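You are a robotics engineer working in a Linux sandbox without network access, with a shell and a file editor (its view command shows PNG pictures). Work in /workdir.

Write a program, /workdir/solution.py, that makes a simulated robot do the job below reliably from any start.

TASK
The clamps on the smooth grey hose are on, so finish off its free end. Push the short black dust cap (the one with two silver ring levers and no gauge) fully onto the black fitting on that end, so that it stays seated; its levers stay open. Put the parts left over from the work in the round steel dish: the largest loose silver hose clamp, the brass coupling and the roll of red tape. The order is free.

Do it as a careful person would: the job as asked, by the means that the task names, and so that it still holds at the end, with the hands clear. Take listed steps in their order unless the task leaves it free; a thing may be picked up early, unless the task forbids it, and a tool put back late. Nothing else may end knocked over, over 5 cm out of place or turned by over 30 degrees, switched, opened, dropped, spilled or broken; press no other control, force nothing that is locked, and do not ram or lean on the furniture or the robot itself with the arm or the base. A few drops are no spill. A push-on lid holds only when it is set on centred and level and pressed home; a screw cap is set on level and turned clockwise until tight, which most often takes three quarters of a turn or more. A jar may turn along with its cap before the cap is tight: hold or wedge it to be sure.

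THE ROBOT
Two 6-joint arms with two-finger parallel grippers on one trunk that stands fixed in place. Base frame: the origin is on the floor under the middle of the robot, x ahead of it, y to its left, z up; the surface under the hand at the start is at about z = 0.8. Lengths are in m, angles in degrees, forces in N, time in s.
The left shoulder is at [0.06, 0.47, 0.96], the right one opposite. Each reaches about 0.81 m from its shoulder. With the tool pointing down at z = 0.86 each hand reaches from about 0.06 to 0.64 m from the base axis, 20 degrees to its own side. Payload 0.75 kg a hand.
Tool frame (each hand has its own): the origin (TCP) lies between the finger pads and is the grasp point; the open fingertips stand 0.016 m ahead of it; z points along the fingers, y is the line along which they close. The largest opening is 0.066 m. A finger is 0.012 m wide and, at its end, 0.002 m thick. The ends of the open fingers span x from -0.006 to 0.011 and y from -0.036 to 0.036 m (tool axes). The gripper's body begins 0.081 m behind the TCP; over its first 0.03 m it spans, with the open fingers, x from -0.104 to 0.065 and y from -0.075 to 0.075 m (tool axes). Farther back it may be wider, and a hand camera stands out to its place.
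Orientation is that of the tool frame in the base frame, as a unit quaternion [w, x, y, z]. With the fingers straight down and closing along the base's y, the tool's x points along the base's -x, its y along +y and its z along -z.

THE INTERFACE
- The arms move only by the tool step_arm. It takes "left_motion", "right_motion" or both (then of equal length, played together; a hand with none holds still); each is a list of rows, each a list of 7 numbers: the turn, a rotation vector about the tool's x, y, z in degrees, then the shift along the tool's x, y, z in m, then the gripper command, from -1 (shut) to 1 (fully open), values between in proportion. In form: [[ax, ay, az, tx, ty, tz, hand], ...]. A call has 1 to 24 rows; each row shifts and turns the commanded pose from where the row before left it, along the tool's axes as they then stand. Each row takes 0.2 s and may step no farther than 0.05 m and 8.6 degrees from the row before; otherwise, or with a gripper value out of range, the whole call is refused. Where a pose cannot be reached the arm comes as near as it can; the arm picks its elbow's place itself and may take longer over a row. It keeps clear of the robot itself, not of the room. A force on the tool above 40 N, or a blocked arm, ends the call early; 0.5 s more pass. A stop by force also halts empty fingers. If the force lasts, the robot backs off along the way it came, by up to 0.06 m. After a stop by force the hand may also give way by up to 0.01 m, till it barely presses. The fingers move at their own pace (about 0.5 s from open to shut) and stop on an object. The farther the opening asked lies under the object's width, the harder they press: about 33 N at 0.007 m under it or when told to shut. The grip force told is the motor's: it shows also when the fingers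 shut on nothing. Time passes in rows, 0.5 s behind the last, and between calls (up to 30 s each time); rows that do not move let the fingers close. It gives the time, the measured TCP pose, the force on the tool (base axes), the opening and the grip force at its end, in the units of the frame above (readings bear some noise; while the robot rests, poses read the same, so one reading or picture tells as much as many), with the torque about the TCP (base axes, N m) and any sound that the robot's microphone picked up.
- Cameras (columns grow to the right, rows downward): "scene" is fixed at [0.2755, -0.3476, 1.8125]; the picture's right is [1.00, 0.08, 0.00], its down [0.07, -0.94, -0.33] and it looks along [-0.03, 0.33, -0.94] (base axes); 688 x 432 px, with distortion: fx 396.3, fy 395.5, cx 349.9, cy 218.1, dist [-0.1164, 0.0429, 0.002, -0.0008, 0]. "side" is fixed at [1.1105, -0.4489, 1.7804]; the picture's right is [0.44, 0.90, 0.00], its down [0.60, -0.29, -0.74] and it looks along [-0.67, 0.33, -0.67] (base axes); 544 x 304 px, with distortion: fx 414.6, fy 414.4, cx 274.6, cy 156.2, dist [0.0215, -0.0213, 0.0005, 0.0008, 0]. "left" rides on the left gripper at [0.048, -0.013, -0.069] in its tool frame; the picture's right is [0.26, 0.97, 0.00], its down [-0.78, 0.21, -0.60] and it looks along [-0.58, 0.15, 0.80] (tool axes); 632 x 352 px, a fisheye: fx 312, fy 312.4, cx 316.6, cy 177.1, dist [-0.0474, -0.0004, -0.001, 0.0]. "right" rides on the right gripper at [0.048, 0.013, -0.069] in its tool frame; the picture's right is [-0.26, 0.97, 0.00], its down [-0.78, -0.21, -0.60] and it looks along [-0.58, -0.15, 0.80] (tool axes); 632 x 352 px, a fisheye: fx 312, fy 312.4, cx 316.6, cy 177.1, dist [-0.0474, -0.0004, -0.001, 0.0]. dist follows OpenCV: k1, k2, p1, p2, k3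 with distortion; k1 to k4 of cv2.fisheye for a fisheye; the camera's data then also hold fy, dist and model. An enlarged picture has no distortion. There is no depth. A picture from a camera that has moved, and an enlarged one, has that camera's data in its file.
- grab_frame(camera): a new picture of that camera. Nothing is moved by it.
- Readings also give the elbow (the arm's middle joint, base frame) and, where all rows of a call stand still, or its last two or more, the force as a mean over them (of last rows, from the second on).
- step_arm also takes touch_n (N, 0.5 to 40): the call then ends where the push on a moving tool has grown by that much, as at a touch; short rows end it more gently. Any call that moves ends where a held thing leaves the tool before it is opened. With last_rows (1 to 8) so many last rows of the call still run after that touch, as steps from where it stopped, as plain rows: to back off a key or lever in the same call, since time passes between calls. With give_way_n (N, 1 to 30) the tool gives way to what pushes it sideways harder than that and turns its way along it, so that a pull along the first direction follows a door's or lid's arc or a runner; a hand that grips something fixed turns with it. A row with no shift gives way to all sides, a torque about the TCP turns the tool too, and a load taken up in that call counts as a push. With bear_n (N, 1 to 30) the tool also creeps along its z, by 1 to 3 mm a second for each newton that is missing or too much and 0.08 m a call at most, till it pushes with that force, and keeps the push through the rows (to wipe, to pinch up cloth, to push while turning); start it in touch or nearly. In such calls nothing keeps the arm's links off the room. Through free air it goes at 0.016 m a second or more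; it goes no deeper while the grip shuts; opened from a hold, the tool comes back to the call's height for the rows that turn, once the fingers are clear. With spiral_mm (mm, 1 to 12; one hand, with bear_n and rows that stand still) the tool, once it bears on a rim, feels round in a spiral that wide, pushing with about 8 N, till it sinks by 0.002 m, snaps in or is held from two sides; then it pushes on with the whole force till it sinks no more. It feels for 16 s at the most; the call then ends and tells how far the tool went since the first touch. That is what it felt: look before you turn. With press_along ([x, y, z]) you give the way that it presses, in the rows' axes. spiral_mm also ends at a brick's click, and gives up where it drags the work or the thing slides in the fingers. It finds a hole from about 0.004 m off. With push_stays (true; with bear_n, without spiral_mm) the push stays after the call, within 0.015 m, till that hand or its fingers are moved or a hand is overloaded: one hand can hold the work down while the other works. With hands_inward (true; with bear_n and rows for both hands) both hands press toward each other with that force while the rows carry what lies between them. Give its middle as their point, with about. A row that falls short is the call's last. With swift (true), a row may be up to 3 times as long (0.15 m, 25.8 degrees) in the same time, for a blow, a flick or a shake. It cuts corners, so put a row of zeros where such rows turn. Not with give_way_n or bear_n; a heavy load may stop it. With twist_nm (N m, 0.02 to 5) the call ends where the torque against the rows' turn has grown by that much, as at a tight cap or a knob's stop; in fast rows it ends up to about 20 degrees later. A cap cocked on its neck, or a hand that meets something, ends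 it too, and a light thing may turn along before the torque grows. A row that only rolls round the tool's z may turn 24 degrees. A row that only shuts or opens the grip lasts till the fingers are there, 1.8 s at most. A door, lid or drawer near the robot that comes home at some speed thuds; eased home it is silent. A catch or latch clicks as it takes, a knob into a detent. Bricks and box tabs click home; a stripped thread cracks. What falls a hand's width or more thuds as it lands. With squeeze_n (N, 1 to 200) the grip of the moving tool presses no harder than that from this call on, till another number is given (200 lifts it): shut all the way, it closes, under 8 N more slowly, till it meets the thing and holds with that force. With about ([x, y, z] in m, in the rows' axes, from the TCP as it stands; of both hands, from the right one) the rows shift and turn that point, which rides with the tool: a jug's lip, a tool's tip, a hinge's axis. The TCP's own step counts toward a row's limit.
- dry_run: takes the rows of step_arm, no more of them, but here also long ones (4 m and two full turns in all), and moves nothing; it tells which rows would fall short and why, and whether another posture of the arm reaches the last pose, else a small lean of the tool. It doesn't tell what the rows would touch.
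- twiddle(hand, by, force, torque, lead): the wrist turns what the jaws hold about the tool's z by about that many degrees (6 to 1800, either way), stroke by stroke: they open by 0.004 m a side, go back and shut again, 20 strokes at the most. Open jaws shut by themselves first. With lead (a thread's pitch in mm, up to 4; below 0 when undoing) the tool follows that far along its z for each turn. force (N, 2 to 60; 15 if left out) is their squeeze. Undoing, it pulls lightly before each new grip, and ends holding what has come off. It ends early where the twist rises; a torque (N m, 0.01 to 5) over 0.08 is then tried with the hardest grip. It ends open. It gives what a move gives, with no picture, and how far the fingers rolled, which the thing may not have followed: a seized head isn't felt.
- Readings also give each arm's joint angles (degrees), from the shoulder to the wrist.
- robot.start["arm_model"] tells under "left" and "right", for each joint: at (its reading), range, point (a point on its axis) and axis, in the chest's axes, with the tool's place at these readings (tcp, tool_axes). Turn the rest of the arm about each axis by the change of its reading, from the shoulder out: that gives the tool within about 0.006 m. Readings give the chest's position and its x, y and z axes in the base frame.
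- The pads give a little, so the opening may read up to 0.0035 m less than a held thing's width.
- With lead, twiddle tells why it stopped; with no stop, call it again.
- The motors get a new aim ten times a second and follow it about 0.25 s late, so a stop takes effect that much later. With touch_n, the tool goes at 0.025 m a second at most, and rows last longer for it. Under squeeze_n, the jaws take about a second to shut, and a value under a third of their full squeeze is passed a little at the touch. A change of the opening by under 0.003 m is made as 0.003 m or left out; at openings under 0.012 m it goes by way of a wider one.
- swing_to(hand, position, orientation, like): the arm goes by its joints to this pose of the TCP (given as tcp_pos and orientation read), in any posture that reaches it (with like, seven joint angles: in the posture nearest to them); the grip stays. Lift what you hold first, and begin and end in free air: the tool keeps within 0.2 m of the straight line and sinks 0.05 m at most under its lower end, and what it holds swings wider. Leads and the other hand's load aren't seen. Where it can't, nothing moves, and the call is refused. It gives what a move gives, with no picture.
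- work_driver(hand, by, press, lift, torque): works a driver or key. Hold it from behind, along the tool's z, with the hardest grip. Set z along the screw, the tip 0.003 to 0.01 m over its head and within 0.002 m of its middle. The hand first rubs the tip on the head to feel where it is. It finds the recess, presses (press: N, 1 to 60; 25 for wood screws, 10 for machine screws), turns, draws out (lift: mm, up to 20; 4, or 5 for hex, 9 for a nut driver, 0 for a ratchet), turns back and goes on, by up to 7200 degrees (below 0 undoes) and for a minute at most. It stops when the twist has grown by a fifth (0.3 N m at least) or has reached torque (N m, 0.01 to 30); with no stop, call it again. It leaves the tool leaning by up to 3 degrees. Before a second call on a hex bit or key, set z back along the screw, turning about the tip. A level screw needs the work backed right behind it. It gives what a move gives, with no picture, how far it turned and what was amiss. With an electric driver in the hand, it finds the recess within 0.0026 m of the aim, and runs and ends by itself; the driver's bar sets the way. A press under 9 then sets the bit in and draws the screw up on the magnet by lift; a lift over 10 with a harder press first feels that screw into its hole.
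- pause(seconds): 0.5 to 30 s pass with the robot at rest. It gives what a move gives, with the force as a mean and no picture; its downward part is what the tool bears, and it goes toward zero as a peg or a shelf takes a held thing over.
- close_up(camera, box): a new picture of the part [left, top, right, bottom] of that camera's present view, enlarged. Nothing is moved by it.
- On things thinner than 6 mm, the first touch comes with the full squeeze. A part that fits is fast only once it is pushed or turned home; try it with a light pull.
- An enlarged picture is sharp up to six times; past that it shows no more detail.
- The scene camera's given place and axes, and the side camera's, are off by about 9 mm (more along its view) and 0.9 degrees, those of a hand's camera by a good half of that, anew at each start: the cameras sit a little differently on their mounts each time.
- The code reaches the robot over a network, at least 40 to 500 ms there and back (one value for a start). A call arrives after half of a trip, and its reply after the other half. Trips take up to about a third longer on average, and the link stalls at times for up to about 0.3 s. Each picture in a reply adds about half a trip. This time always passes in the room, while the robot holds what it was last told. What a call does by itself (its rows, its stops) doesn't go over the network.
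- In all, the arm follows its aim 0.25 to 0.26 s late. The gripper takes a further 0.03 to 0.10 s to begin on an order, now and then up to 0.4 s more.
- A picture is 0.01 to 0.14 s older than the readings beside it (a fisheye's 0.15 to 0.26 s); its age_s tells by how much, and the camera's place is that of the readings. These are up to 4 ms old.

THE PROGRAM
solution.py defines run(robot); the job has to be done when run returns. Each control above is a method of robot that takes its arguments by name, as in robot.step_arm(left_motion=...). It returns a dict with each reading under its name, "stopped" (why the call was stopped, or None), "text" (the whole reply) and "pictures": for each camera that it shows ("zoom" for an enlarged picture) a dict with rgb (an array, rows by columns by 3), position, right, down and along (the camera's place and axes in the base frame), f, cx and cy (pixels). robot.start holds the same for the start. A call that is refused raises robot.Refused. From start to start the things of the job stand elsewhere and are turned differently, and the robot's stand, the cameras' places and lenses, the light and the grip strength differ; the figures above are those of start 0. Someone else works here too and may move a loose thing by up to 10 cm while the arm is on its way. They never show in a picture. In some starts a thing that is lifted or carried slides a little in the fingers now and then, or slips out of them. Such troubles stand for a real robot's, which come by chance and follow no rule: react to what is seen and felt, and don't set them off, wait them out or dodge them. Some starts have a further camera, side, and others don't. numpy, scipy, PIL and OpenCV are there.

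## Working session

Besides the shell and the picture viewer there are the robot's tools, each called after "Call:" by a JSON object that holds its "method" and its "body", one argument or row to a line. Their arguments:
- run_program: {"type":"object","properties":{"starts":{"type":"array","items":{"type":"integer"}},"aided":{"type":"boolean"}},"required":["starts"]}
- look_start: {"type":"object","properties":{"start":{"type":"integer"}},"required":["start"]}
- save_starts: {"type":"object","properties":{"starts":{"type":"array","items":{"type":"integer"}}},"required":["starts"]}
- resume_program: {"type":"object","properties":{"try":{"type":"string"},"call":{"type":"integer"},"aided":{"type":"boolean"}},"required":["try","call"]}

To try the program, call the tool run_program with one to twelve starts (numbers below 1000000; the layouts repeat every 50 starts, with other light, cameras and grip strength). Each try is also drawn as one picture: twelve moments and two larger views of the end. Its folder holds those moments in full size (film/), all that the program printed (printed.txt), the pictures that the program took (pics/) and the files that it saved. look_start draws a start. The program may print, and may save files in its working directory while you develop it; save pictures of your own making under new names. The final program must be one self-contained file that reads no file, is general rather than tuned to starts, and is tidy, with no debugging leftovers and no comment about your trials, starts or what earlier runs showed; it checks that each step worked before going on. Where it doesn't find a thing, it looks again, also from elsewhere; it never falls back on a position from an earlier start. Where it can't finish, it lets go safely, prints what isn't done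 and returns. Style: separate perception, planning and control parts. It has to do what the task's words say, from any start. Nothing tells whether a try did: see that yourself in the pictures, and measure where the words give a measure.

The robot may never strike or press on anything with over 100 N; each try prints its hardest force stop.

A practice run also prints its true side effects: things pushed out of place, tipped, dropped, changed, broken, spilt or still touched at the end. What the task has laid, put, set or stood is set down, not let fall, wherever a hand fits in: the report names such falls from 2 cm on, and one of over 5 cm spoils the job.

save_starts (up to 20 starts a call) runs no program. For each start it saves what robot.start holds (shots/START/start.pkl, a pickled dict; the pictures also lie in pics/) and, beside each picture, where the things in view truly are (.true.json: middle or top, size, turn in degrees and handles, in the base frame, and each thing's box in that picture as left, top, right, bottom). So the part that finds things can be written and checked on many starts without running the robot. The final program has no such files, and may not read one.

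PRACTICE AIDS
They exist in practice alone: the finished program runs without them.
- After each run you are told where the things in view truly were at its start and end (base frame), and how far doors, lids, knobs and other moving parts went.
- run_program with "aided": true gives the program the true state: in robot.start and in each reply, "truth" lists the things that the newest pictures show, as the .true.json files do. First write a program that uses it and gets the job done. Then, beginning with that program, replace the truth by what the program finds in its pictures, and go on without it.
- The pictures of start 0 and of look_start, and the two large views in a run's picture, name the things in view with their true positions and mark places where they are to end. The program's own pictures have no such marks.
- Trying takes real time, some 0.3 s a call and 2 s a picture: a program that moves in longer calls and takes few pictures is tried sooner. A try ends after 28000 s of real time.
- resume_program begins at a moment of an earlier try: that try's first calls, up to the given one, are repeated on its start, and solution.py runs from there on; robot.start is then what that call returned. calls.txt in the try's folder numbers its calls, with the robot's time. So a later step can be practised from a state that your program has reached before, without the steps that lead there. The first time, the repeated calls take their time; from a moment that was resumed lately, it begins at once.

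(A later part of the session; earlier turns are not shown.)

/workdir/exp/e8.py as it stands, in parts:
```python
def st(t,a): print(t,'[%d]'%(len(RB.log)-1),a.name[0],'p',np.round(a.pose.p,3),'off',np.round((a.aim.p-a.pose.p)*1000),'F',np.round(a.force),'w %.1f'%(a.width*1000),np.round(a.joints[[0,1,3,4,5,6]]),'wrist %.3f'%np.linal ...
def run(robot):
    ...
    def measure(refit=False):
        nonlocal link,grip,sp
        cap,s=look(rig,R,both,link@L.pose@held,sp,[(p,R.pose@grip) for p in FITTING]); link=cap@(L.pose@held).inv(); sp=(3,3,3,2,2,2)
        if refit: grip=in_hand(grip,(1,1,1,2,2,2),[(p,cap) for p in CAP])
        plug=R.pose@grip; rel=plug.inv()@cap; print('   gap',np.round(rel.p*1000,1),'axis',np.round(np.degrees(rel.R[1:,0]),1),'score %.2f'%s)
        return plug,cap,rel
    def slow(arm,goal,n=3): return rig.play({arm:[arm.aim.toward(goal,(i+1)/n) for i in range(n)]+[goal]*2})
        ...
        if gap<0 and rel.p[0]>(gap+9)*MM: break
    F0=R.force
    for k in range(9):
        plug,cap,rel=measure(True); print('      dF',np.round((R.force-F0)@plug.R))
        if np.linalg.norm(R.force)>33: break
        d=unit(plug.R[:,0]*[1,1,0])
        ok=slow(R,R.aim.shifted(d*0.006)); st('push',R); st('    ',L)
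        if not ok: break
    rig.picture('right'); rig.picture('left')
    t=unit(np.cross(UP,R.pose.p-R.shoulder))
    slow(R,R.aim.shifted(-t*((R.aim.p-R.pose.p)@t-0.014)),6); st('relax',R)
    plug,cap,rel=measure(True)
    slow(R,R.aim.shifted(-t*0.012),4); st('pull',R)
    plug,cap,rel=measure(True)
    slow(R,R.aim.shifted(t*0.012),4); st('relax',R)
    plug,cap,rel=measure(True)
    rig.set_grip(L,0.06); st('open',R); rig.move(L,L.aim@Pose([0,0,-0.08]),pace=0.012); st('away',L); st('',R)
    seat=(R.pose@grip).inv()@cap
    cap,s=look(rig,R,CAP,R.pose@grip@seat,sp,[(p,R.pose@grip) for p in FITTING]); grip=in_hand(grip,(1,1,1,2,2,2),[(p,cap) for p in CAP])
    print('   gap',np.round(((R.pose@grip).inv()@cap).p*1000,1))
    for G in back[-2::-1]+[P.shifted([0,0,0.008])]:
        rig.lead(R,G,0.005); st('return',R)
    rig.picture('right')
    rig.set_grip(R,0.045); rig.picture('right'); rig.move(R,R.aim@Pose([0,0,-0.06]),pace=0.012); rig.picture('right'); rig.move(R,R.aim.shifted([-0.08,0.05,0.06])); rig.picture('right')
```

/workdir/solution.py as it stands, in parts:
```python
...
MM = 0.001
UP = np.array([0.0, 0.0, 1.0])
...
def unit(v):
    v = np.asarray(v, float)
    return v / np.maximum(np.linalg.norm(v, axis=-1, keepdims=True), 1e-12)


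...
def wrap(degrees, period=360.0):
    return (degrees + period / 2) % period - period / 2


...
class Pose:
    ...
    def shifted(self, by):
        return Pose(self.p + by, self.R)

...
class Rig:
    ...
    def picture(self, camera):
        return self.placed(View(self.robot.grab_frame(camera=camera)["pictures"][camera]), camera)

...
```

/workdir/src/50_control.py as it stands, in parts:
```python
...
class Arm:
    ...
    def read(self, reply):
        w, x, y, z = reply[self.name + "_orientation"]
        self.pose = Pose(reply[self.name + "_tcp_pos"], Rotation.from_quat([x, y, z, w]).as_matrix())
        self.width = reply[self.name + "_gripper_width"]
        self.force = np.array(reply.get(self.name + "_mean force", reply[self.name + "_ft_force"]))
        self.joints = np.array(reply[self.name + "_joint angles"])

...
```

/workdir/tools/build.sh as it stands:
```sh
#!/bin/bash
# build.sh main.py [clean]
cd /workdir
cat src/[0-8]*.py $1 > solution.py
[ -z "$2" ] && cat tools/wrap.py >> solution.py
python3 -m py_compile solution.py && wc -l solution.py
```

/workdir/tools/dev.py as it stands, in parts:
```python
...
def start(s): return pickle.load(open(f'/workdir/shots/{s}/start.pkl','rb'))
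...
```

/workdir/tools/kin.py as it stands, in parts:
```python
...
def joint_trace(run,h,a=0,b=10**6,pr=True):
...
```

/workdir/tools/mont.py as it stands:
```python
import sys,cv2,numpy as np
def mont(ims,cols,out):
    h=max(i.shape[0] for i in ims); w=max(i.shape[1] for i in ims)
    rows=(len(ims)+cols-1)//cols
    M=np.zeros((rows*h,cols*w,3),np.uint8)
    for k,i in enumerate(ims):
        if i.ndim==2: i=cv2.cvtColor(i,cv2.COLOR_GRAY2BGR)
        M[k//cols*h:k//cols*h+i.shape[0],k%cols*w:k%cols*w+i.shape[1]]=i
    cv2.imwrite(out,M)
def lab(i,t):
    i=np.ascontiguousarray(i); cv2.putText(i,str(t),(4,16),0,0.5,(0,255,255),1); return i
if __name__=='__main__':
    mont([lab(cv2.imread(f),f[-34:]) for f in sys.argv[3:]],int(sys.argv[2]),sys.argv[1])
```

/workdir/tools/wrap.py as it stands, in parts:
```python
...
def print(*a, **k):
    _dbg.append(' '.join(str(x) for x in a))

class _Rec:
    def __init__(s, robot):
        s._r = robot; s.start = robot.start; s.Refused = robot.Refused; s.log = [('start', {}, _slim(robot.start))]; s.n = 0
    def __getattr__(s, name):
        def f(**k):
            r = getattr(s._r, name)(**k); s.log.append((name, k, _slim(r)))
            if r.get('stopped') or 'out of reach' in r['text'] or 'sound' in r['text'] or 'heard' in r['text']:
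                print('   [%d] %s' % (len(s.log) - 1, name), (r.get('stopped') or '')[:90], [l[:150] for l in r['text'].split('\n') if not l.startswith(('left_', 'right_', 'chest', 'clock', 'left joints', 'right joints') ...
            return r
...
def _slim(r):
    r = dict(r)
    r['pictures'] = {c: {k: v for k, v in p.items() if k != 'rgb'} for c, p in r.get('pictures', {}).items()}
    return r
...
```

View /workdir/v/a.png

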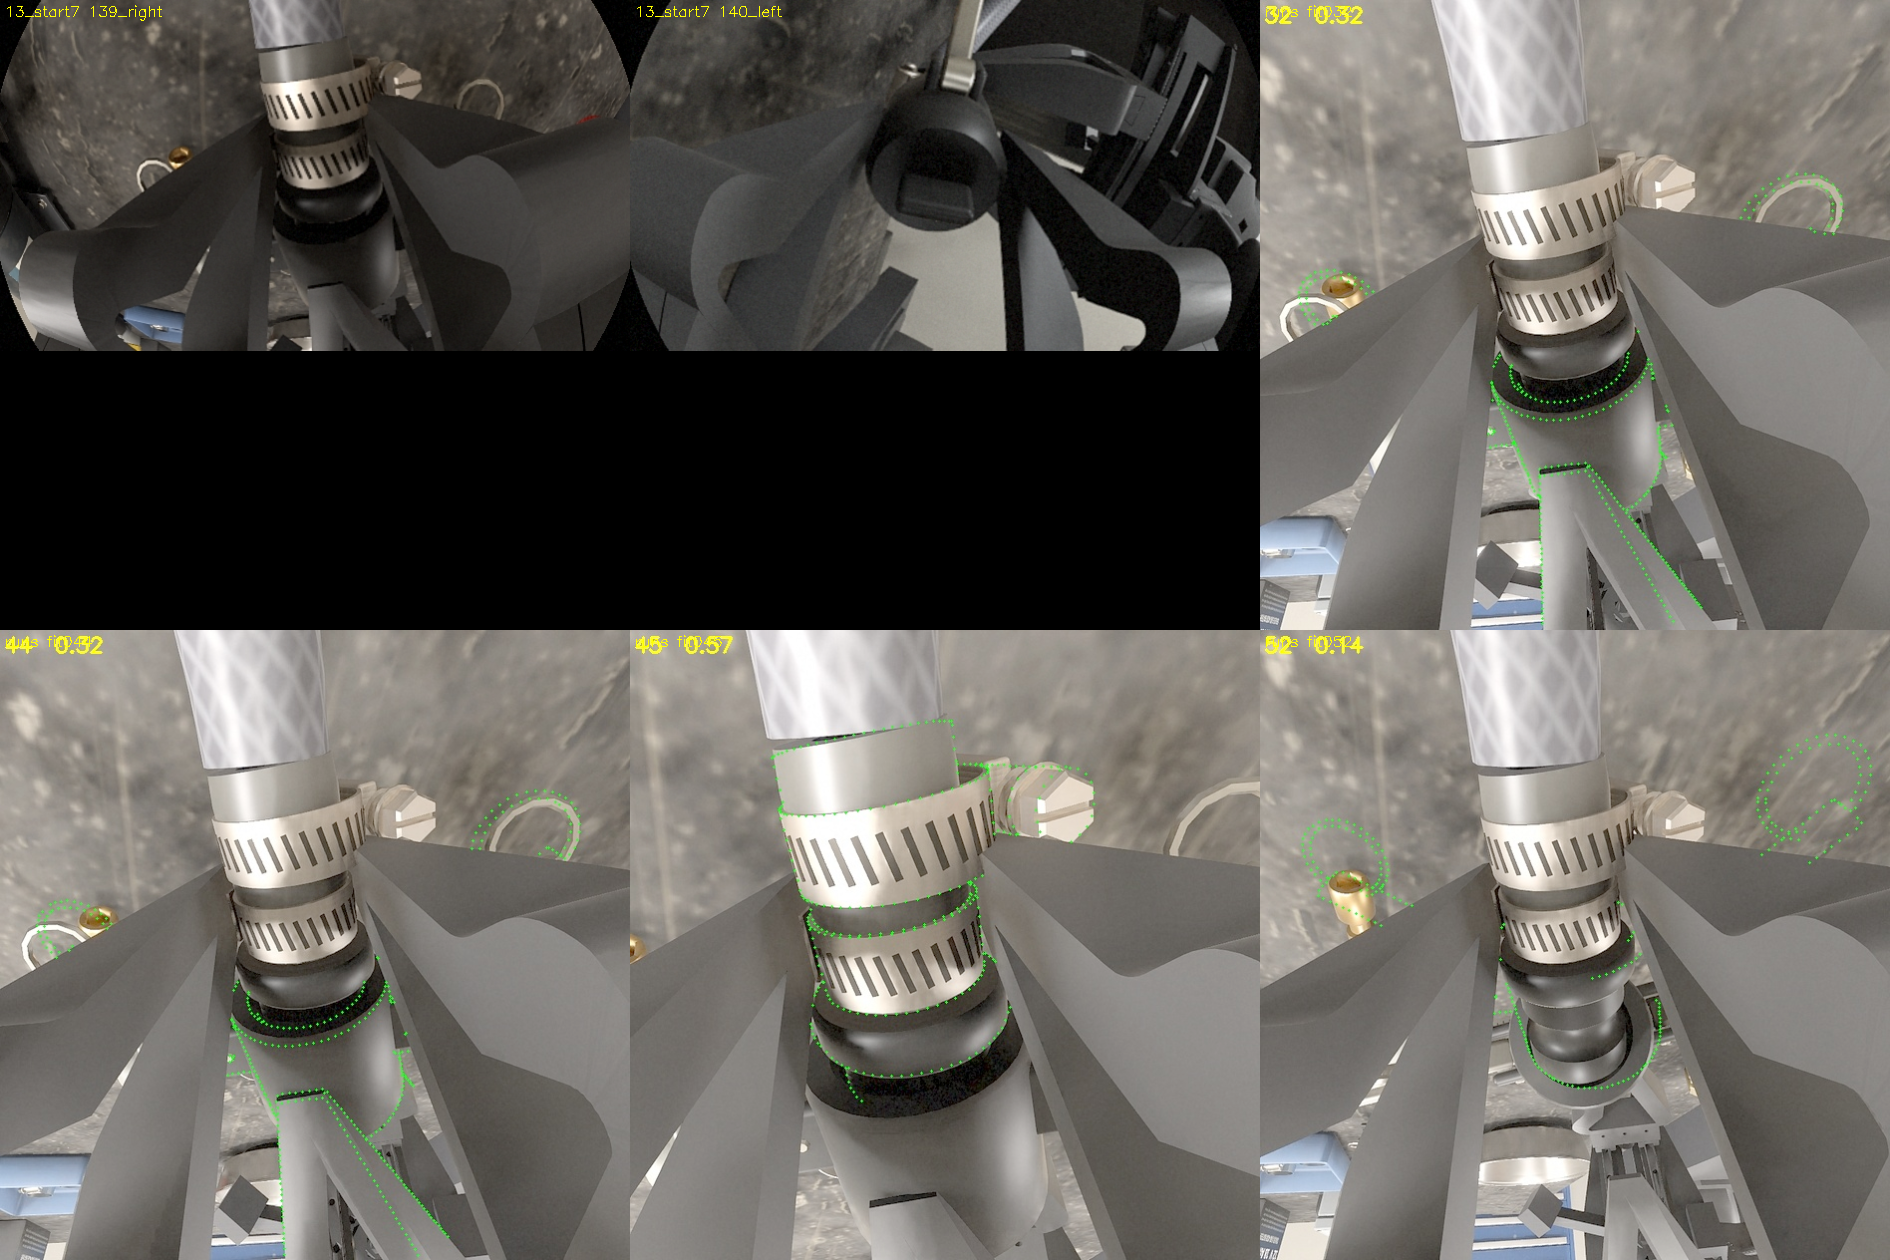

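```bash
cd /workdir && python3 -c "
exec(open('tools/dev.py').read())
L=pickle.load(open('runs/013_start7/log.pkl','rb'))
last=None
for i in range(len(L)):
    T={t['name']:t for t in L[i][2].get('truth',[]) or []}
    v=tuple(T[n]['now'] if n in T else None for n in ('dust cap first cam lever','dust cap second cam lever'))
    if T and v!=last: print(i,L[i][0],v); last=v
print([ (i,l) for i in range(len(L)) for l in L[i][2]['text'].split('\n') if 'sound' in l or 'click' in l or 'thud' in l][:10])
print(L[113][2].keys()); print(L[113][2]['text'])
"; sed -n '1,/face/p' runs/013_start7/dbg.txt | cut -c1-150
```

```text
0 start (125.0, 125.0)
17 step_arm (120.0, 114.5)
67 step_arm (120.1, 114.5)
93 step_arm (120.1, 114.6)
121 step_arm (120.2, 114.6)
129 close_up (119.7, 114.1)
130 close_up (119.5, 114.0)
[]
dict_keys(['stopped', 'text', 'clock', 'left_tcp_pos', 'left_orientation', 'left_ft_force', 'left_mean force', 'left_torque', 'left_gripper_width', 'left_gripper_force', 'left_joint angles', 'left_elbow', 'right_tcp_pos', 'right_orientation', 'right_ft_force', 'right_mean force', 'right_torque', 'right_gripper_width', 'right_gripper_force', 'right_joint angles', 'right_elbow', "right joints allow a turn about the tool's z of", 'chest position', 'chest axes', 'truth', 'pictures'])
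clock: 152.3
left_tcp_pos: [0.4742, -0.1471, 0.8783]
left_orientation: [0.558, 0.797, 0.185, 0.14]
left_ft_force: [-5.3, 17.7, 11.1]
left_mean force: [-4.71, 17.3, 11.76]
left_torque: [-0.14, 0.0, -0.41]
left_gripper_width: 0.0363
left_gripper_force: 22.2
left_joint angles: [53.9, 57.3, 0.0, 57.6, -60.3, -9.7, -34.2]
left_elbow: [0.2281, 0.2402, 1.0721]
right_tcp_pos: [0.4822, -0.198, 0.8673]
right_orientation: [-0.07, 0.838, -0.531, -0.11]
right_ft_force: [-7.8, -33.9, -11.1]
right_mean force: [-9.93, -33.79, -12.25]
right_torque: [0.02, 0.67, -0.48]
right_gripper_width: 0.0248
right_gripper_force: 23.4
right_joint angles: [26.9, 34.8, 0.0, 77.1, 16.1, 68.5, -94.5]
right_elbow: [0.256, -0.37, 1.172]
right joints allow a turn about the tool's z of: [270.0, -80.0]
chest position: [0.0001, -0.0001, 0.96]
chest axes: [[1.0, 0.0, 0.0], [0.0, 1.0, 0.0002], [0.0, -0.0002, 1.0]]
calib left [ 2.366  -3.5111 -2.5073] 0.46
calib right [ 6.6751  1.4398 -4.2428] 0.53
  fit1  score 0.44 moved [-2.   3.2 -3.1] [-0.9 -0.9 -0.1] at [ 0.348 -0.073  0.815] yaw 179.9 pitch 0.9
  fit2  score 0.46 moved [-0.1  0.3  3.4] [ 0.3 -0.4 -0.4] at [ 0.348 -0.074  0.818] yaw 179.5 pitch 1.3
  fit3  score 0.43 moved [-0.4 -0.3 -0. ] [-0.2 -0.1  0. ] at [ 0.349 -0.073  0.818] yaw 179.5 pitch 1.4
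shut [17] r p [ 0.38  -0.074  0.823] off [-0.  1. -3.] F [-5. -6.  4.] w 36.3 [ 56.  34.  87. -18.  50.  68.] wrist 0.476
meet [19] r p [ 0.366 -0.075  0.956] off [ 1.  1. -1.] F [-15. -12.  -4.] w 36.3 [ 42.  24.  80.  27.  71. -83.] wrist 0.501
  fit4  score 0.35 moved [ 1.6 -0.5  0.5] [-0.8  0.1 -0.6] at [ 0.38  -0.103  0.947] yaw -62.9 pitch -8.3
flat [21] l p [0.323 0.01  0.987] off [-1. -0. -7.] F [-1.  1.  6.] w 66.0 [ 60.  14. 124.   0. -40. -90.] wrist 0.337
standoff [22] l p [0.323 0.005 0.967] off [ 2. -1. -2.] F [-8. 11.  5.] w 66.0 [ 59.  18. 123.  -5. -42. -87.] wrist 0.339
  fit5  score 0.33 moved [-1.2 14.6 -3.2] [ 0.8 -1.5  1.1] at [ 0.392 -0.095  0.943] yaw -61.8 pitch -6.8
  fit6  score 0.38 moved [ 1.3  0.2 -0.1] [0.2 0.5 1.2] at [ 0.393 -0.096  0.943] yaw -60.6 pitch -7.3
  fit7  score 0.36 moved [ 0.2 -1.9  0.2] [ 0.1 -0.1 -0.4] at [ 0.391 -0.097  0.943] yaw -61.0 pitch -7.3
shut [30] l p [ 0.378 -0.07   0.947] off [-2. -2. -3.] F [-6. 12.  3.] w 36.3 [ 59.  33. 101.  -3. -37. -88.] wrist 0.428
away [32] r p [ 0.387 -0.113  1.029] off [-0. -2. 17.] F [-1. -1. -8.] w 58.3 [ 37.  22.  69.  26.  86. -82.] wrist 0.529
  fit8  score 0.44 moved [-0.4 -0.2  0.2] [-0.2  0.2 -0.3] at [ 0.391 -0.097  0.944] yaw -61.3 pitch -7.4
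over [36] r p [ 0.471 -0.322  0.888] off [ 6. -1. -4.] F [-15.  -7.   0.] w 55.2 [  24.   27.   85.   -9.   77. -112.] wrist 0.483
  fit9  score 0.50 moved [ 2.9 -3.3 -0.3] [-0.3  0.4 -0.3] at [ 0.455 -0.305  0.821] yaw 137.7 pitch 4.7
plug [42] r p [ 0.488 -0.328  0.849] off [ 0. -1.  8.] F [12.  5. -2.] w 55.2 [  23.   33.   84.  -10.   72. -113.] wrist 0.487
  fit10  score 0.50 moved [0.1 0.6 2. ] [ 0.2 -0.2 -0.1] at [ 0.454 -0.305  0.823] yaw 137.7 pitch 4.8
plug [47] r p [ 0.487 -0.333  0.838] off [-3. -1. -4.] F [-4. -2.  4.] w 55.2 [  22.   33.   86.  -10.   69. -113.] wrist 0.481
  fit11  score 0.50 moved [-0.3  0.1 -0.2] [-0.8  0.1 -0. ] at [ 0.454 -0.305  0.823] yaw 137.7 pitch 4.7
plug [50] r p [ 0.485 -0.334  0.825] off [-1. -2. -4.] F [2. 1. 3.] w 55.2 [  22.   34.   88.  -11.   66. -112.] wrist 0.475
shut [51] r p [ 0.485 -0.334  0.825] off [-1. -2. -4.] F [-1. -0.  4.] w 26.0 [  22.   34.   88.  -11.   66. -112.] wrist 0.475
  fit12  score 0.50 moved [-1.4  1.9  0.7] [-2.5 -0.   0.8] at [ 0.454 -0.308  0.823] yaw 138.4 pitch 4.7
   rel pitch 10.0 yaw 0.7 [-40.9   0.5  -1.8]
carry [54] r p [ 0.483 -0.33   0.859] off [ 4. -0.  2.] F [-18.  -7.  -3.] w 26.0 [  20.   34.   81.   -3.   78. -117.] wrist 0.498
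  fit13  score 0.51 moved [ 0.1 -0.1  0.2] [ 0.4 -0.1 -0.1] at [ 0.453 -0.302  0.863] yaw 135.5 pitch 13.2
   rel pitch 10.1 yaw 0.6 [-40.9   0.5  -2. ]
carry [57] r p [ 0.484 -0.274  0.866] off [2. 6. 0.] F [-4. -4.  3.] w 24.2 [  19.   34.   79.   13.   76. -111.] wrist 0.504
  fit14  score 0.50 moved [ 1.7 -0.6 -1.1] [-0.3  0.9 -2.3] at [ 0.46  -0.241  0.878] yaw 122.6 pitch 24.5
   rel pitch 9.8 yaw -1.8 [-42.7  -0.3  -1.3]
carry [60] r p [ 0.48  -0.2    0.864] off [-6. 15.  2.] F [ 3. -8.  2.] w 24.2 [  22.   36.   78.   29.   71. -107.] wrist 0.505
  fit15  score 0.51 moved [ 0.1 -0.1 -3.6] [2.5 4.1 0. ] at [ 0.462 -0.165  0.883] yaw 114.7 pitch 33.6
   rel pitch 5.8 yaw -2.7 [-43.4  -1.3   2.1]
carry [64] r p [ 0.478 -0.197  0.866] off [-2. 15. 24.] F [20.  2. -7.] w 24.2 [ 26.  35.  78.  18.  69. -98.] wrist 0.507
  fit16  score 0.50 moved [-0.3  0.2  0.4] [-0.8 -0.1 -0.2] at [ 0.46  -0.16   0.876] yaw 114.4 pitch 22.7
   rel pitch 6.0 yaw -2.9 [-43.1  -1.    1.8]
face [66] l p [ 0.42  -0.069  0.92 ] off [ 2. -2. -4.] F [-9. 14.  2.] w 36.3 [ 53.  35.  90. -42. -17. -54.] wrist 0.467
```

```bash
cd /workdir && python3 - <<'E'
s=open('tools/wrap.py').read()
s=s.replace('''            r = getattr(s._r, name)(**k); s.log''','''            if len(s.log) < len(s.old):
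                n0, k0, r = s.old[len(s.log)]
                assert n0 == name and (name != 'step_arm' or all(np.allclose(k0[m], k[m], atol=1e-6) for m in k if 'motion' in m)), ('replay differs', len(s.log), n0, name)
            else:
                r = getattr(s._r, name)(**k)
            s.log''')
s=s.replace('''        s._r = robot; s.start = robot.start; s.Refused = robot.Refused; s.log = [('start', {}, _slim(robot.start))]; s.n = 0
''','''        s._r = robot; s.start = robot.start; s.Refused = robot.Refused; s.n = 0; s.old = []
        if _REPLAY:
            s.old = _load(*_REPLAY); s.start = s.old[0][2]
        s.log = [('start', {}, _slim(s.start))]
''')
s+='''
def _load(run, count):
    import glob, os
    run = glob.glob('/workdir/runs/%s*' % run)[0]
    L = _pickle.load(open(run + '/log.pkl', 'rb'))
    fs = sorted(f for f in glob.glob(run + '/pics/*.png') if not os.path.basename(f).startswith('000_'))
    calls = [r for n, k, r in L[1:] if r['pictures']]
    rgb = lambda f: cv2.imread(f)[..., ::-1].copy()
    for c, p in L[0][2]['pictures'].items(): p['rgb'] = rgb(run + '/pics/000_%s.png' % c)
    keep = {id(r) for n, k, r in L[:count + 1]}
    for f, r in zip(fs[len(fs) - len(calls):], calls):
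        if id(r) in keep:
            for p in r['pictures'].values(): p['rgb'] = rgb(f)
    return L[:count + 1]
'''
open('tools/wrap.py','w').write(s)
open('tools/build.sh','w').write('''#!/bin/bash
# [REPLAY="'013',113"] build.sh main.py [clean]
cd /workdir
cat src/[0-8]*.py $1 > solution.py
[ -z "$2" ] && { cat tools/wrap.py; echo "_REPLAY = (${REPLAY})"; } >> solution.py
python3 -m py_compile solution.py && wc -l solution.py
''')
s=open('exp/e8.py').read()
a=s.index("    rig.picture('right'); rig.picture('left')\n    t=")
s=s[:a]+'''    t=unit(np.cross(UP,R.pose.p-R.shoulder))
    def to(off):
        ok=slow(R,R.aim.shifted(-t*((R.aim.p-R.pose.p)@t-off*MM)),4); st('to %d'%off,R); st('     ',L)
        r=robot.grab_frame(camera='right'); T={x['name']:x for x in r['truth']}
        try:
            a,b=T['dust cap first cam lever'],T['dust cap second cam lever']; x=unit(np.cross(np.array(b['pivot'])-a['pivot'],a['axis']))
            print('   true',round(1000*abs((np.array(T['dust cap']['centre'])-T['cam adapter']['centre'])@x)-57,1),np.round(x,2),np.round(unit(np.cross(T['rear clamp screw']['axis'],T['front clamp screw']['axis'])),2) if 'front clamp screw' in T else '')
        except KeyError: pass
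        return ok
    for off in (35,20,10,4,-2,-8,-14):
        to(off); plug,cap,rel=measure(True)
        if rel.p[0]>-0.019: break
    for off in (20,35,48,54,60,66):
        ok=to(off); plug,cap,rel=measure(True)
        if not ok: break
    for off in (35,20,10,4,-2,-8,-14,-20,-26):
        to(off); plug,cap,rel=measure(True)
        if rel.p[0]>-0.019: break
'''
open('exp/e9.py','w').write(s)
E
REPLAY="'013',115" tools/build.sh exp/e9.py; sed -n 112,118p runs/013_start7/calls.txt
```

```text
821 solution.py
112 149.8 s close_up
113 152.3 s step_arm
114 152.5 s close_up
115 154.0 s close_up
116 155.1 s grab_frame
117 155.3 s grab_frame
118 157.6 s step_arm
```

Call:
{"method": "resume_program", "body": {
  "try": "013_start7",
  "call": 115,
  "aided": true
}}

```text
start 7: the program ran to its end; ended at 243 s after 52 calls; force stops 1, the hardest at 40 N; side effects: adapter was pushed out of place; adapter is still touched; dust cap is still touched; picture: runs/014_start7/film.png
truly, at the start (base frame, m): wide hose clamp middle [0.449, -0.012, 0.805], turned -118.0 degrees; steel parts dish middle [0.395, 0.239, 0.821], turned 64.0 degrees; cam adapter middle [0.478, -0.331, 0.817], turned -132.0 degrees; brass coupling middle [0.306, 0.005, 0.814], turned 116.0 degrees; insulating tape middle [0.257, -0.182, 0.809], turned 2.0 degrees; dust cap second cam lever middle [0.341, -0.105, 0.818], turned to 125.0 degrees (shut 0.0, open 125.0); dust cap first cam lever middle [0.341, -0.036, 0.818], turned to 125.0 degrees (shut 0.0, open 125.0); dust cap middle [0.37, -0.07, 0.818], turned 90.0 degrees; wide clamp screw middle [0.45, -0.035, 0.805], turned to -0.0 degrees (shut 0.0, open 720.0); rear clamp screw middle [0.484, -0.359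, 0.827], turned to 0.0 degrees (shut 0.0, open 1980.0); nut driver middle [0.528, -0.028, 0.816], turned 94.0 degrees; gauge coupler first cam lever middle [0.509, 0.191, 0.818], turned to 0.0 degrees (shut 0.0, open 125.0); test valve lever middle [0.516, 0.265, 0.845], turned to 0.0 degrees (shut 0.0, open 90.0); gauge coupler middle [0.532, 0.24, 0.827], turned -177.0 degrees; gauge coupler second cam lever middle [0.56, 0.193, 0.818], turned to 0.0 degrees (shut 0.0, open 125.0); outlet hose middle [0.608, -0.318, 0.847]
truly, at the end (base frame, m): wide hose clamp middle [0.449, -0.012, 0.805], turned -118.0 degrees; steel parts dish middle [0.395, 0.239, 0.821], turned 64.0 degrees; cam adapter middle [0.472, -0.195, 0.857], turned -165.0 degrees; brass coupling middle [0.303, 0.012, 0.814], turned 120.0 degrees; insulating tape middle [0.257, -0.182, 0.809], turned 2.0 degrees; dust cap middle [0.464, -0.162, 0.877], turned -158.0 degrees; rear clamp screw middle [0.463, -0.225, 0.855], turned to 0.0 degrees (shut 0.0, open 1980.0); dust cap first cam lever middle [0.441, -0.199, 0.868], turned to 120.3 degrees (shut 0.0, open 125.0); dust cap second cam lever middle [0.507, -0.17, 0.868], turned to 114.7 degrees (shut 0.0, open 125.0); outlet hose middle [0.582, -0.269, 0.848]; nut driver middle [0.528, -0.028, 0.816], turned 94.0 degrees; timber offcut middle [0.64, -0.314, 0.818], turned 90.0 degrees; pump wire middle [0.741, -0.332, 0.824]; pump inlet clamp screw middle [0.795, -0.148, 0.843], turned to 630.0 degrees (shut 0.0, open 720.0); gauge coupler first cam lever middle [0.509, 0.191, 0.818], turned to 0.0 degrees (shut 0.0, open 125.0); gauge coupler second cam lever middle [0.56, 0.193, 0.818], turned to 0.0 degrees (shut 0.0, open 125.0)
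truly, parts that move: dust cap second cam lever turns from 0 (shut) to 125 (open) degrees: 125 at the start, 114.5 to 125 on the way, 114.7 at the end; dust cap first cam lever turns from 0 (shut) to 125 (open) degrees: 125 at the start, 120 to 125 on the way, 120.3 at the end; wide clamp screw turns from 0 (shut) to 720 (open) degrees: -0 at the start, -0 to -0 on the way, -0 at the end; rear clamp screw turns from 0 (shut) to 1980 (open) degrees: 0 at the start, 0 to 0 on the way, 0 at the end; gauge coupler first cam lever turns from 0 (shut) to 125 (open) degrees: 0 at the start, 0 to 0 on the way, 0 at the end; test valve lever turns from 0 (shut) to 90 (open) degrees: 0 at the start, 0 to 0 on the way, 0 at the end; gauge coupler second cam lever turns from 0 (shut) to 125 (open) degrees: 0 at the start, 0 to 0 on the way, 0 at the end; pump inlet clamp screw turns from 0 (shut) to 720 (open) degrees: 630 at the start, 630 to 630 on the way, 630 at the end
```

```bash
cd /workdir && sed -n '/^to /,$p' runs/014_start7/dbg.txt | grep -v -e '^  fit' -e 'rel pitch' | cut -c1-130
```

```text
to 35 [116] r p [ 0.482 -0.197  0.868] off [-10.  34.  22.] F [-12. -25. -12.] w 25.1 [ 27.  35.  77.  16.  68. -95.] wrist 0.508
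      [116] l p [ 0.475 -0.147  0.879] off [-7. -4. -5.] F [-5. 15. 11.] w 36.3 [ 54.  57.  58. -60. -10. -34.] wrist 0.557
   true -24.2 [ 0.37 -0.86 -0.35] 
   gap [-23.4  -1.5   0.5] axis [-5.   4.2] score 0.32
to 20 [120] r p [ 0.482 -0.199  0.869] off [-2. 24. 21.] F [-18. -21. -13.] w 25.1 [ 27.  35.  77.  16.  69. -96.] wrist 0.510
      [120] l p [ 0.473 -0.148  0.88 ] off [-5. -3. -6.] F [-3. 12. 10.] w 36.3 [ 54.  57.  58. -60. -10. -34.] wrist 0.557
   true -23.0 [ 0.38 -0.86 -0.35] 
   gap [-22.7  -0.9  -0.3] axis [-4.   3.3] score 0.31
to 10 [124] r p [ 0.482 -0.2    0.871] off [ 4. 15. 19.] F [-25. -18. -12.] w 25.1 [ 26.  35.  77.  17.  70. -98.] wrist 0.510
      [124] l p [ 0.473 -0.149  0.881] off [-5. -2. -7.] F [-3.  9.  8.] w 36.3 [ 54.  57.  57. -63. -10. -32.] wrist 0.558
   true -22.6 [ 0.36 -0.87 -0.34] 
   gap [-22.5  -0.5  -0.9] axis [-3.5  3.3] score 0.32
to 4 [128] r p [ 0.482 -0.201  0.872] off [ 7. 10. 18.] F [-28. -15. -12.] w 25.4 [ 26.  35.  76.  18.  70. -98.] wrist 0.510
      [128] l p [ 0.473 -0.149  0.882] off [-5. -2. -8.] F [-1.  6.  7.] w 36.3 [ 54.  57.  57. -63. -10. -32.] wrist 0.558
   true -23.5 [ 0.36 -0.87 -0.34] 
   gap [-22.2  -0.5  -1. ] axis [-3.4  2.5] score 0.32
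to -2 [132] r p [ 0.484 -0.201  0.874] off [10.  5. 16.] F [-33. -15. -12.] w 25.4 [ 26.  35.  76.  18.  71. -99.] wrist 0.512
      [132] l p [ 0.474 -0.15   0.883] off [ -6.  -2. -10.] F [0. 4. 6.] w 36.3 [ 54.  57.  57. -63. -10. -32.] wrist 0.558
   true -22.6 [ 0.37 -0.86 -0.34] 
   gap [-21.1  -0.2  -0.7] axis [-3.4  2.5] score 0.33
   [136] step_arm stopped in row 6 (right hand): the force on the tool passed its limit at 40 N (the reading ['stops so far: 1, th
to -8 [136] r p [ 0.484 -0.207  0.872] off [0. 0. 0.] F [-35. -13. -12.] w 25.4 [ 25.  35.  76.  18.  72. -98.] wrist 0.512
      [136] l p [ 0.474 -0.15   0.884] off [ -6.  -2. -10.] F [2. 1. 5.] w 36.3 [ 54.  57.  57. -64. -10. -30.] wrist 0.558
   true -17.2 [ 0.36 -0.87 -0.34] 
   gap [-16.5  -0.8  -0.1] axis [-5.5  3.4] score 0.35
to 20 [140] r p [ 0.483 -0.205  0.868] off [-9. 15.  4.] F [16. -4.  1.] w 25.4 [ 26.  35.  76.  18.  71. -96.] wrist 0.510
      [140] l p [ 0.474 -0.15   0.884] off [ -6.  -1. -10.] F [-0.  1.  0.] w 36.3 [ 54.  57.  57. -62. -10. -32.] wrist 0.559
   true -17.5 [ 0.37 -0.86 -0.34] 
   gap [-16.8  -2.    3.1] axis [-6.8  6.4] score 0.37
to 35 [144] r p [ 0.483 -0.204  0.865] off [-18.  29.   7.] F [25. -9.  0.] w 25.4 [ 26.  35.  77.  17.  70. -95.] wrist 0.509
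      [144] l p [ 0.474 -0.149  0.881] off [-6. -2. -8.] F [-2.  4.  0.] w 36.3 [ 54.  57.  57. -62. -10. -33.] wrist 0.558
   true -17.8 [ 0.36 -0.87 -0.34] 
   gap [-16.1  -1.7   3.3] axis [-7.5  5.8] score 0.36
to 48 [148] r p [ 0.483 -0.204  0.864] off [-26.  40.   8.] F [ 29. -13.   0.] w 25.4 [ 26.  35.  77.  17.  69. -94.] wrist 0.508
      [148] l p [ 0.475 -0.149  0.881] off [-7. -3. -7.] F [-2.  5. -0.] w 36.3 [ 54.  57.  57. -62. -10. -33.] wrist 0.558
   true -19.0 [ 0.36 -0.87 -0.34] 
   gap [-16.6  -1.8   2.9] axis [-8.5  8.2] score 0.35
to 54 [152] r p [ 0.483 -0.204  0.864] off [-29.  45.   8.] F [ 27. -18.  -1.] w 25.4 [ 26.  35.  78.  16.  69. -93.] wrist 0.507
      [152] l p [ 0.475 -0.148  0.881] off [-7. -3. -7.] F [-2.  5.  1.] w 36.3 [ 54.  57.  57. -62. -10. -33.] wrist 0.558
   true -18.6 [ 0.36 -0.87 -0.34] 
   gap [-16.5  -1.8   2.7] axis [-9.3  8.4] score 0.34
to 60 [156] r p [ 0.483 -0.204  0.864] off [-33.  50.   8.] F [ 26. -20.  -2.] w 25.4 [ 26.  35.  78.  16.  68. -92.] wrist 0.507
      [156] l p [ 0.475 -0.148  0.881] off [-7. -3. -7.] F [-1.  5.  1.] w 36.3 [ 54.  57.  57. -62. -10. -33.] wrist 0.558
   true -18.1 [ 0.36 -0.87 -0.34] 
   gap [-16.3  -1.8   2.6] axis [-9.5  8.6] score 0.34
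to 66 [160] r p [ 0.483 -0.204  0.864] off [-36.  55.   8.] F [ 31. -21.  -1.] w 25.4 [ 26.  35.  78.  16.  68. -92.] wrist 0.507
      [160] l p [ 0.476 -0.148  0.881] off [-8. -3. -7.] F [-1.  5.  1.] w 36.3 [ 54.  57.  57. -62. -10. -33.] wrist 0.558
   true -18.1 [ 0.36 -0.87 -0.34] 
   gap [-16.3  -2.    2.6] axis [-9.9  8.4] score 0.33
to 35 [164] r p [ 0.481 -0.205  0.863] off [-17.  30.   9.] F [ 11. -16.  -4.] w 25.4 [ 26.  35.  78.  16.  69. -94.] wrist 0.507
      [164] l p [ 0.473 -0.15   0.881] off [-5. -2. -7.] F [-3.  6.  1.] w 36.3 [ 54.  57.  57. -62. -10. -33.] wrist 0.558
   true -18.6 [ 0.36 -0.87 -0.34] 
   gap [-16.7  -1.7   2.5] axis [-7.6  9.7] score 0.33
```

```bash
cd /workdir && cat tools/kin.py; python3 -c "
exec(open('tools/dev.py').read())
m=start(7)['arm_model']; print(m.keys()); print(json.dumps(m['right'])[:1500])"
```

```text
class Kin:
    def __init__(s,m):
        s.at=np.array(m['at']); s.pt=np.array(m['point'])+[0,0,0.96]; s.ax=np.array(m['axis']); s.t=Pose(np.array(m['tcp'])+[0,0,0.96],Rotation.from_matrix(np.array(m['tool_axes']).T).as_matrix()); s.ids=[0,1,3,4,5,6]
    def fk(s,q):
        T=Pose(); A=[];P=[]
        for i in s.ids:
            A.append(T.R@unit(s.ax[i])); P.append(T(s.pt[i]))
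            R=turn(s.ax[i],q[i]-s.at[i]); T=T@Pose(s.pt[i]-R@s.pt[i],R)
        T=T@s.t
        J=np.array([np.r_[np.cross(a,T.p-p),a] for a,p in zip(A,P)]).T
        return T,J
    def ik(s,G,q):
        q=np.array(q,float)
        for _ in range(20):
            T,J=s.fk(q); e=np.r_[G.p-T.p,Rotation.from_matrix(G.R@T.R.T).as_rotvec()]
            q[s.ids]+=np.degrees(np.linalg.solve(J.T@J+1e-6*np.eye(6),J.T@e))
        return q
def rpose(r,h):
    w,x,y,z=r[h+'_orientation']; return Pose(r[h+'_tcp_pos'],Rotation.from_quat([x,y,z,w]).as_matrix())
def joint_trace(run,h,a=0,b=10**6,pr=True):
    L=pickle.load(open(run+'/log.pkl','rb')); K=Kin(L[0][2]['arm_model'][h]); aim=rpose(L[0][2],h); out=[]
    for i,(n,k,r) in enumerate(L):
        if 'clock' not in r: continue
        for row in k.get(h+'_motion',[]): aim=aim@Pose.from_vector(np.r_[row[3:6],np.radians(row[:3])])
        P=rpose(r,h)
        if r['stopped'] or 'out of reach' in r['text']: aim=P
        if (h+'_motion') not in k or not a<=i<=b: continue
        q=K.ik(P,r[h+'_joint angles']); qa=K.ik(aim,q); T,J=K.fk(q); tau=J.T@np.r_[r[h+'_ft_force'],r[h+'_torque']]
        out.append((q[K.ids],(qa-q)[K.ids],-tau))
        if pr: print(i,len(k[h+'_motion']),' '.join('%7.2f'%x for x in q[K.ids]),'|',' '.join('%5.2f'%x for x in (qa-q)[K.ids]),'|',' '.join('%5.2f'%x for x in -tau))
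    return np.array(out)
dict_keys(['left', 'right'])
{"at": [40.36, 6.53, 0.0, 88.02, -0.03, 86.2, 40.22], "range": [[-175.0, 175.0], [-104.0, 70.0], [0.0, 0.0], [2.0, 178.0], [-175.0, 175.0], [-105.0, 126.0], [-175.0, 175.0]], "point": [[0.06, -0.47, -0.048], [0.06, -0.47, 0.0], [0.06, -0.47, 0.0], [0.1311, -0.4096, 0.2913], [0.283, -0.2805, 0.2754], [0.359, -0.2159, 0.2675], [0.3579, -0.2169, 0.1627]], "axis": [[0.0, 0.0, 1.0], [-0.6476, 0.762, 0.0], [0.0, 0.0, 0.0], [-0.6476, 0.762, 0.0], [0.7596, 0.6455, -0.0794], [-0.6476, 0.762, -0.0005], [-0.0097, -0.009, -0.9999]], "slides": [false, false, false, false, false, false, false], "tcp": [0.3571, -0.2177, 0.0677], "tool_axes": [[-1.0, -0.0017, 0.0089], [-0.0018, 1.0, -0.0089], [-0.0089, -0.009, -0.9999]]}
```

```bash
cd /workdir && cat > /tmp/k.py <<'E'
exec(open('/workdir/tools/dev.py').read())
for run in ('runs/008_start3','runs/009_start20','runs/009_start23','runs/013_start7'):
  for h in ('left','right'):
    try: o=joint_trace(run,h,pr=False)
    except Exception as e: print(e); continue
    s=''
    for j in range(6):
        x,y=o[:,1,j],o[:,2,j]; m=(np.abs(x)<6)&(x!=0); A=np.c_[x[m],np.ones(m.sum())]; c=np.linalg.lstsq(A,y[m],rcond=None)[0]
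        s+=' | %.3f %+.2f sd%.2f [%.1f %.1f]'%(c[0],c[1],np.std(y[m]-A@c),*np.percentile(x[m],[5,95]))
    print(run[5:],h[0],len(o),s)
np.set_printoptions(precision=2)
joint_trace('runs/013_start7','right',50,125); print(); joint_trace('runs/013_start7','left',60,130)
E
python3 /tmp/k.py
```

```text
008_start3 l 17  | 1.993 +0.12 sd0.57 [-0.3 0.3] | 1.672 +1.27 sd0.60 [-0.4 1.1] | 2.483 +1.11 sd0.92 [-1.2 0.6] | 0.018 -0.00 sd0.20 [-1.8 0.8] | 0.112 +1.01 sd0.80 [-0.9 0.1] | -0.031 +0.04 sd0.09 [-0.3 1.6]
008_start3 r 39  | 2.575 +0.12 sd0.53 [-0.4 0.9] | 1.812 +0.39 sd1.85 [-2.3 0.6] | 4.555 -0.44 sd2.30 [-0.8 0.8] | 0.075 +0.07 sd0.33 [-0.9 0.3] | -0.383 -0.35 sd1.76 [-0.9 0.4] | 0.241 -0.02 sd0.09 [-1.1 0.5]
009_start20 l 1  | 0.015 -0.36 sd0.00 [-0.0 -0.0] | -0.025 +0.02 sd0.00 [-1.1 -1.1] | 1.616 +3.45 sd0.00 [0.5 0.5] | 0.003 -0.11 sd0.00 [-0.0 -0.0] | 0.209 +3.10 sd0.00 [0.1 0.1] | 0.029 +0.06 sd0.00 [0.5 0.5]
009_start20 r 54  | 2.650 -0.08 sd1.22 [-0.2 2.3] | 0.487 -1.15 sd3.11 [-3.3 0.4] | 5.770 -0.82 sd3.86 [-0.9 1.0] | 1.025 +0.55 sd0.45 [-0.6 1.8] | -1.261 -0.08 sd4.04 [-1.0 0.3] | 0.258 -0.03 sd0.07 [-3.4 0.5]
009_start23 l 1  | 0.006 -0.21 sd0.00 [-0.0 -0.0] | -0.123 +0.08 sd0.00 [-1.5 -1.5] | 2.281 +2.30 sd0.00 [1.0 1.0] | 0.030 -0.20 sd0.00 [-0.2 -0.2] | -1.217 +1.85 sd0.00 [-0.7 -0.7] | 0.011 +0.03 sd0.00 [0.4 0.4]
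009_start23 r 36  | 2.380 +2.16 sd2.57 [-0.1 0.7] | -0.604 -1.60 sd2.61 [-3.0 3.4] | 0.889 +0.37 sd4.02 [-2.9 2.1] | 0.265 +0.84 sd0.83 [-0.4 0.9] | -0.803 +0.46 sd4.16 [-1.4 3.1] | 0.114 -0.41 sd0.31 [-0.4 2.6]
013_start7 l 26  | 4.188 +0.35 sd0.84 [-0.1 0.4] | 2.801 +1.51 sd1.47 [-1.6 0.8] | 2.384 +0.15 sd1.45 [-0.7 0.5] | 0.029 +0.00 sd0.12 [-1.2 2.2] | 0.485 +0.35 sd0.69 [-0.7 0.3] | -0.006 -0.01 sd0.05 [-1.8 1.3]
013_start7 r 58  | 2.608 -0.05 sd0.63 [-0.1 3.4] | 1.776 -0.14 sd2.50 [-2.5 0.5] | 7.114 -0.34 sd2.24 [-1.1 0.7] | 1.284 +0.33 sd0.60 [-0.7 1.9] | 1.551 +0.19 sd2.45 [-0.9 0.3] | 0.272 -0.03 sd0.09 [-2.8 0.4]
50 1   22.11   33.58   87.87  -10.66   66.50 -112.26 | -0.04  0.42  0.22 -0.46 -0.04  0.16 | -0.22  1.62  1.45 -0.03  0.21 -0.05
51 3   22.07   33.57   87.90  -10.66   66.47 -112.19 | -0.00  0.43  0.19 -0.46 -0.01  0.08 |  0.05  1.56  0.57 -0.04 -0.41 -0.03
53 3   19.69   33.65   81.26   -3.15   77.56 -117.37 | -0.00  0.22 -0.54 -0.40  0.39  0.21 |  0.11 -2.43 -5.70 -0.04 -2.96  0.00
54 1   19.64   33.66   80.61   -3.02   78.29 -116.98 |  0.05  0.09 -0.73 -0.49  0.13  0.11 |  0.32 -2.86 -6.52 -0.26 -3.37 -0.04
56 5   19.34   34.13   78.65   11.93   78.09 -110.49 |  0.33  0.22 -0.75  0.44 -0.99 -0.99 |  0.11 -2.95 -7.74  0.73 -4.97 -0.30
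57 1   19.31   34.19   78.60   13.25   76.28 -111.00 |  0.59  0.24 -0.55  0.17 -0.43 -1.85 |  1.26  0.04 -1.71  0.41 -1.73 -0.52
59 7   21.40   36.35   78.14   28.59   70.84 -107.17 |  1.41  0.23 -0.46  1.03 -0.37 -1.65 |  3.03 -0.22 -1.86  1.25 -1.35 -0.52
60 1   22.06   36.38   78.23   29.40   70.67 -107.03 |  1.54  0.18 -0.44  1.19 -0.01 -1.65 |  4.34  0.33 -0.05  1.40 -0.10 -0.43
62 2   26.00   36.29   78.34   18.92   69.04  -99.17 |  1.77 -1.32 -0.94  0.42 -0.03 -1.07 |  4.19 -4.02 -3.98  1.66 -1.20 -0.48
63 2   26.43   35.97   77.64   18.09   69.26  -97.87 |  1.61 -2.51 -0.54  0.48 -0.55 -1.86 |  4.02 -6.31 -4.94  1.62 -0.58 -0.63
64 1   26.48   34.92   77.61   17.96   68.84  -97.83 |  1.40 -2.68 -0.06  0.75 -0.69 -2.71 |  5.13 -2.40  3.25  0.77  3.49 -0.80
98 5   26.30   34.78   77.73   17.60   68.75  -97.63 |  2.28 -2.44 -0.35  1.09 -0.74 -2.22 |  6.73 -4.25 -0.31  1.77  1.69 -0.74
101 5   26.49   34.81   77.69   17.16   68.65  -97.18 |  2.78 -2.36 -0.52  1.50 -0.77 -1.97 |  7.92 -3.80 -0.60  2.23  1.22 -0.71
104 5   26.64   34.84   77.66   16.82   68.62  -96.65 |  3.32 -2.25 -0.72  1.81 -0.85 -1.79 |  8.67 -7.10 -6.47  3.33 -1.83 -0.65
107 5   26.91   34.82   77.41   16.16   68.57  -95.65 |  3.74 -2.08 -0.75  2.43 -0.90 -2.10 | 10.05 -6.95 -6.96  3.79 -2.31 -0.69
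110 5   26.89   34.78   77.46   16.24   68.43  -95.30 |  4.44 -1.86 -1.11  2.31 -0.84 -1.74 | 11.18 -7.55 -9.53  4.54 -3.98 -0.65
113 5   26.90   34.74   77.23   16.09   68.35  -94.43 |  5.11 -1.61 -1.24  2.41 -0.82 -1.89 | 12.67 -8.20 -10.50  5.25 -4.32 -0.61
118 8   26.36   34.87   76.52   16.85   69.78  -97.04 |  1.32 -1.36 -1.20  1.75 -0.67 -3.36 |  2.75 -8.74 -12.25  2.44 -5.32 -0.82
121 6   25.92   34.78   76.27   17.67   70.38  -98.10 |  0.39 -1.03 -1.37  0.92 -0.68 -3.55 |  0.17 -8.66 -13.37  1.61 -6.33 -0.86
124 6   25.93   34.78   76.25   17.67   70.40  -98.09 |  1.75 -1.27 -0.93  0.92 -1.28 -2.32 |  3.66 -6.96 -9.89  1.91 -4.84 -0.81

66 3   52.84   35.25   90.26  -42.00  -16.94  -53.93 | -0.06  0.78 -0.69 -0.05 -0.02 -0.11 |  0.10  1.16 -2.90  0.20 -0.05 -0.04
67 4   53.15   42.21   80.63  -47.53  -14.67  -47.96 |  0.35  0.82 -1.00 -0.15  0.31  0.06 |  0.98  1.91 -2.42  0.09 -0.01 -0.06
68 1   53.57   42.38   80.11  -48.07  -14.22  -47.68 |  0.21  0.67 -0.62  0.51  0.04 -0.30 |  0.47  2.90 -1.82  0.11  0.23 -0.02
70 5   53.02   45.84   76.82  -44.13  -15.86  -51.89 |  0.01  0.48 -0.43  1.32 -0.29 -0.97 |  0.37  2.80 -1.75  0.20 -0.17  0.07
72 5   53.04   46.93   75.10  -41.88  -15.08  -53.84 |  0.07  0.54 -0.62  0.53 -0.24 -0.26 |  0.93  2.30 -1.93  0.12 -0.17  0.02
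74 5   53.07   48.14   73.00  -43.59  -14.62  -51.98 |  0.41  0.55 -0.50  2.44  0.29 -2.07 |  1.15  2.52 -1.95  0.05  0.18 -0.05
77 5   53.34   49.33   71.00  -44.84  -13.88  -50.68 |  0.35  0.41 -0.23  2.53  0.19 -2.05 |  1.30  2.73 -1.84  0.05  0.16 -0.04
79 5   53.63   50.04   70.22  -42.49  -13.44  -52.42 |  0.13  0.40 -0.54 -0.67  0.07  0.60 |  2.08  3.94 -0.63  0.03  0.29  0.07
81 5   53.69   50.57   69.07  -43.73  -12.91  -51.16 |  0.13  0.40 -0.44 -0.79 -0.05  0.76 |  0.96  3.05 -1.48  0.02  0.30 -0.05
83 5   53.72   51.48   67.73  -44.96  -12.73  -49.97 |  0.21  0.35 -0.39 -0.57  0.14  0.65 |  2.25  3.35 -1.09 -0.08  0.12 -0.07
85 5   53.91   52.52   66.08  -46.09  -12.05  -48.77 |  0.14  0.39 -0.50 -1.27  0.01  1.40 |  1.69  3.59 -0.95 -0.05  0.26 -0.06
88 5   53.97   53.60   64.21  -48.72  -11.48  -46.07 |  0.18  0.49 -0.60 -1.22  0.02  1.37 |  2.71  4.77  0.08 -0.07  0.30  0.02
90 5   53.97   54.77   62.20  -52.09  -11.07  -42.55 |  0.27  0.54 -0.67 -0.93  0.22  1.05 |  2.35  4.78  0.19 -0.09  0.35 -0.02
93 5   54.15   56.00   59.94  -55.87  -10.21  -38.70 |  0.20  0.65 -0.70 -0.99 -0.03  1.15 |  2.86  5.55  0.89 -0.14  0.31 -0.03
95 5   54.16   57.21   57.73  -60.70   -9.66  -33.79 |  0.27  0.59 -0.41  0.29 -0.10 -0.12 |  2.89  7.25  1.69 -0.17  0.51 -0.03
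127 3   54.28   57.26   57.17  -60.98   -9.61  -33.74 |  0.15  0.53  0.14  0.57 -0.15 -0.18 |  1.01  4.20  1.68 -0.09  0.49  0.02
128 7   53.00   43.07   84.40  -33.27  -17.98  -62.72 |  0.03 -2.11  1.02  1.28 -0.76 -1.15 |  0.34 -4.36  1.59 -0.11 -0.71  0.06
```

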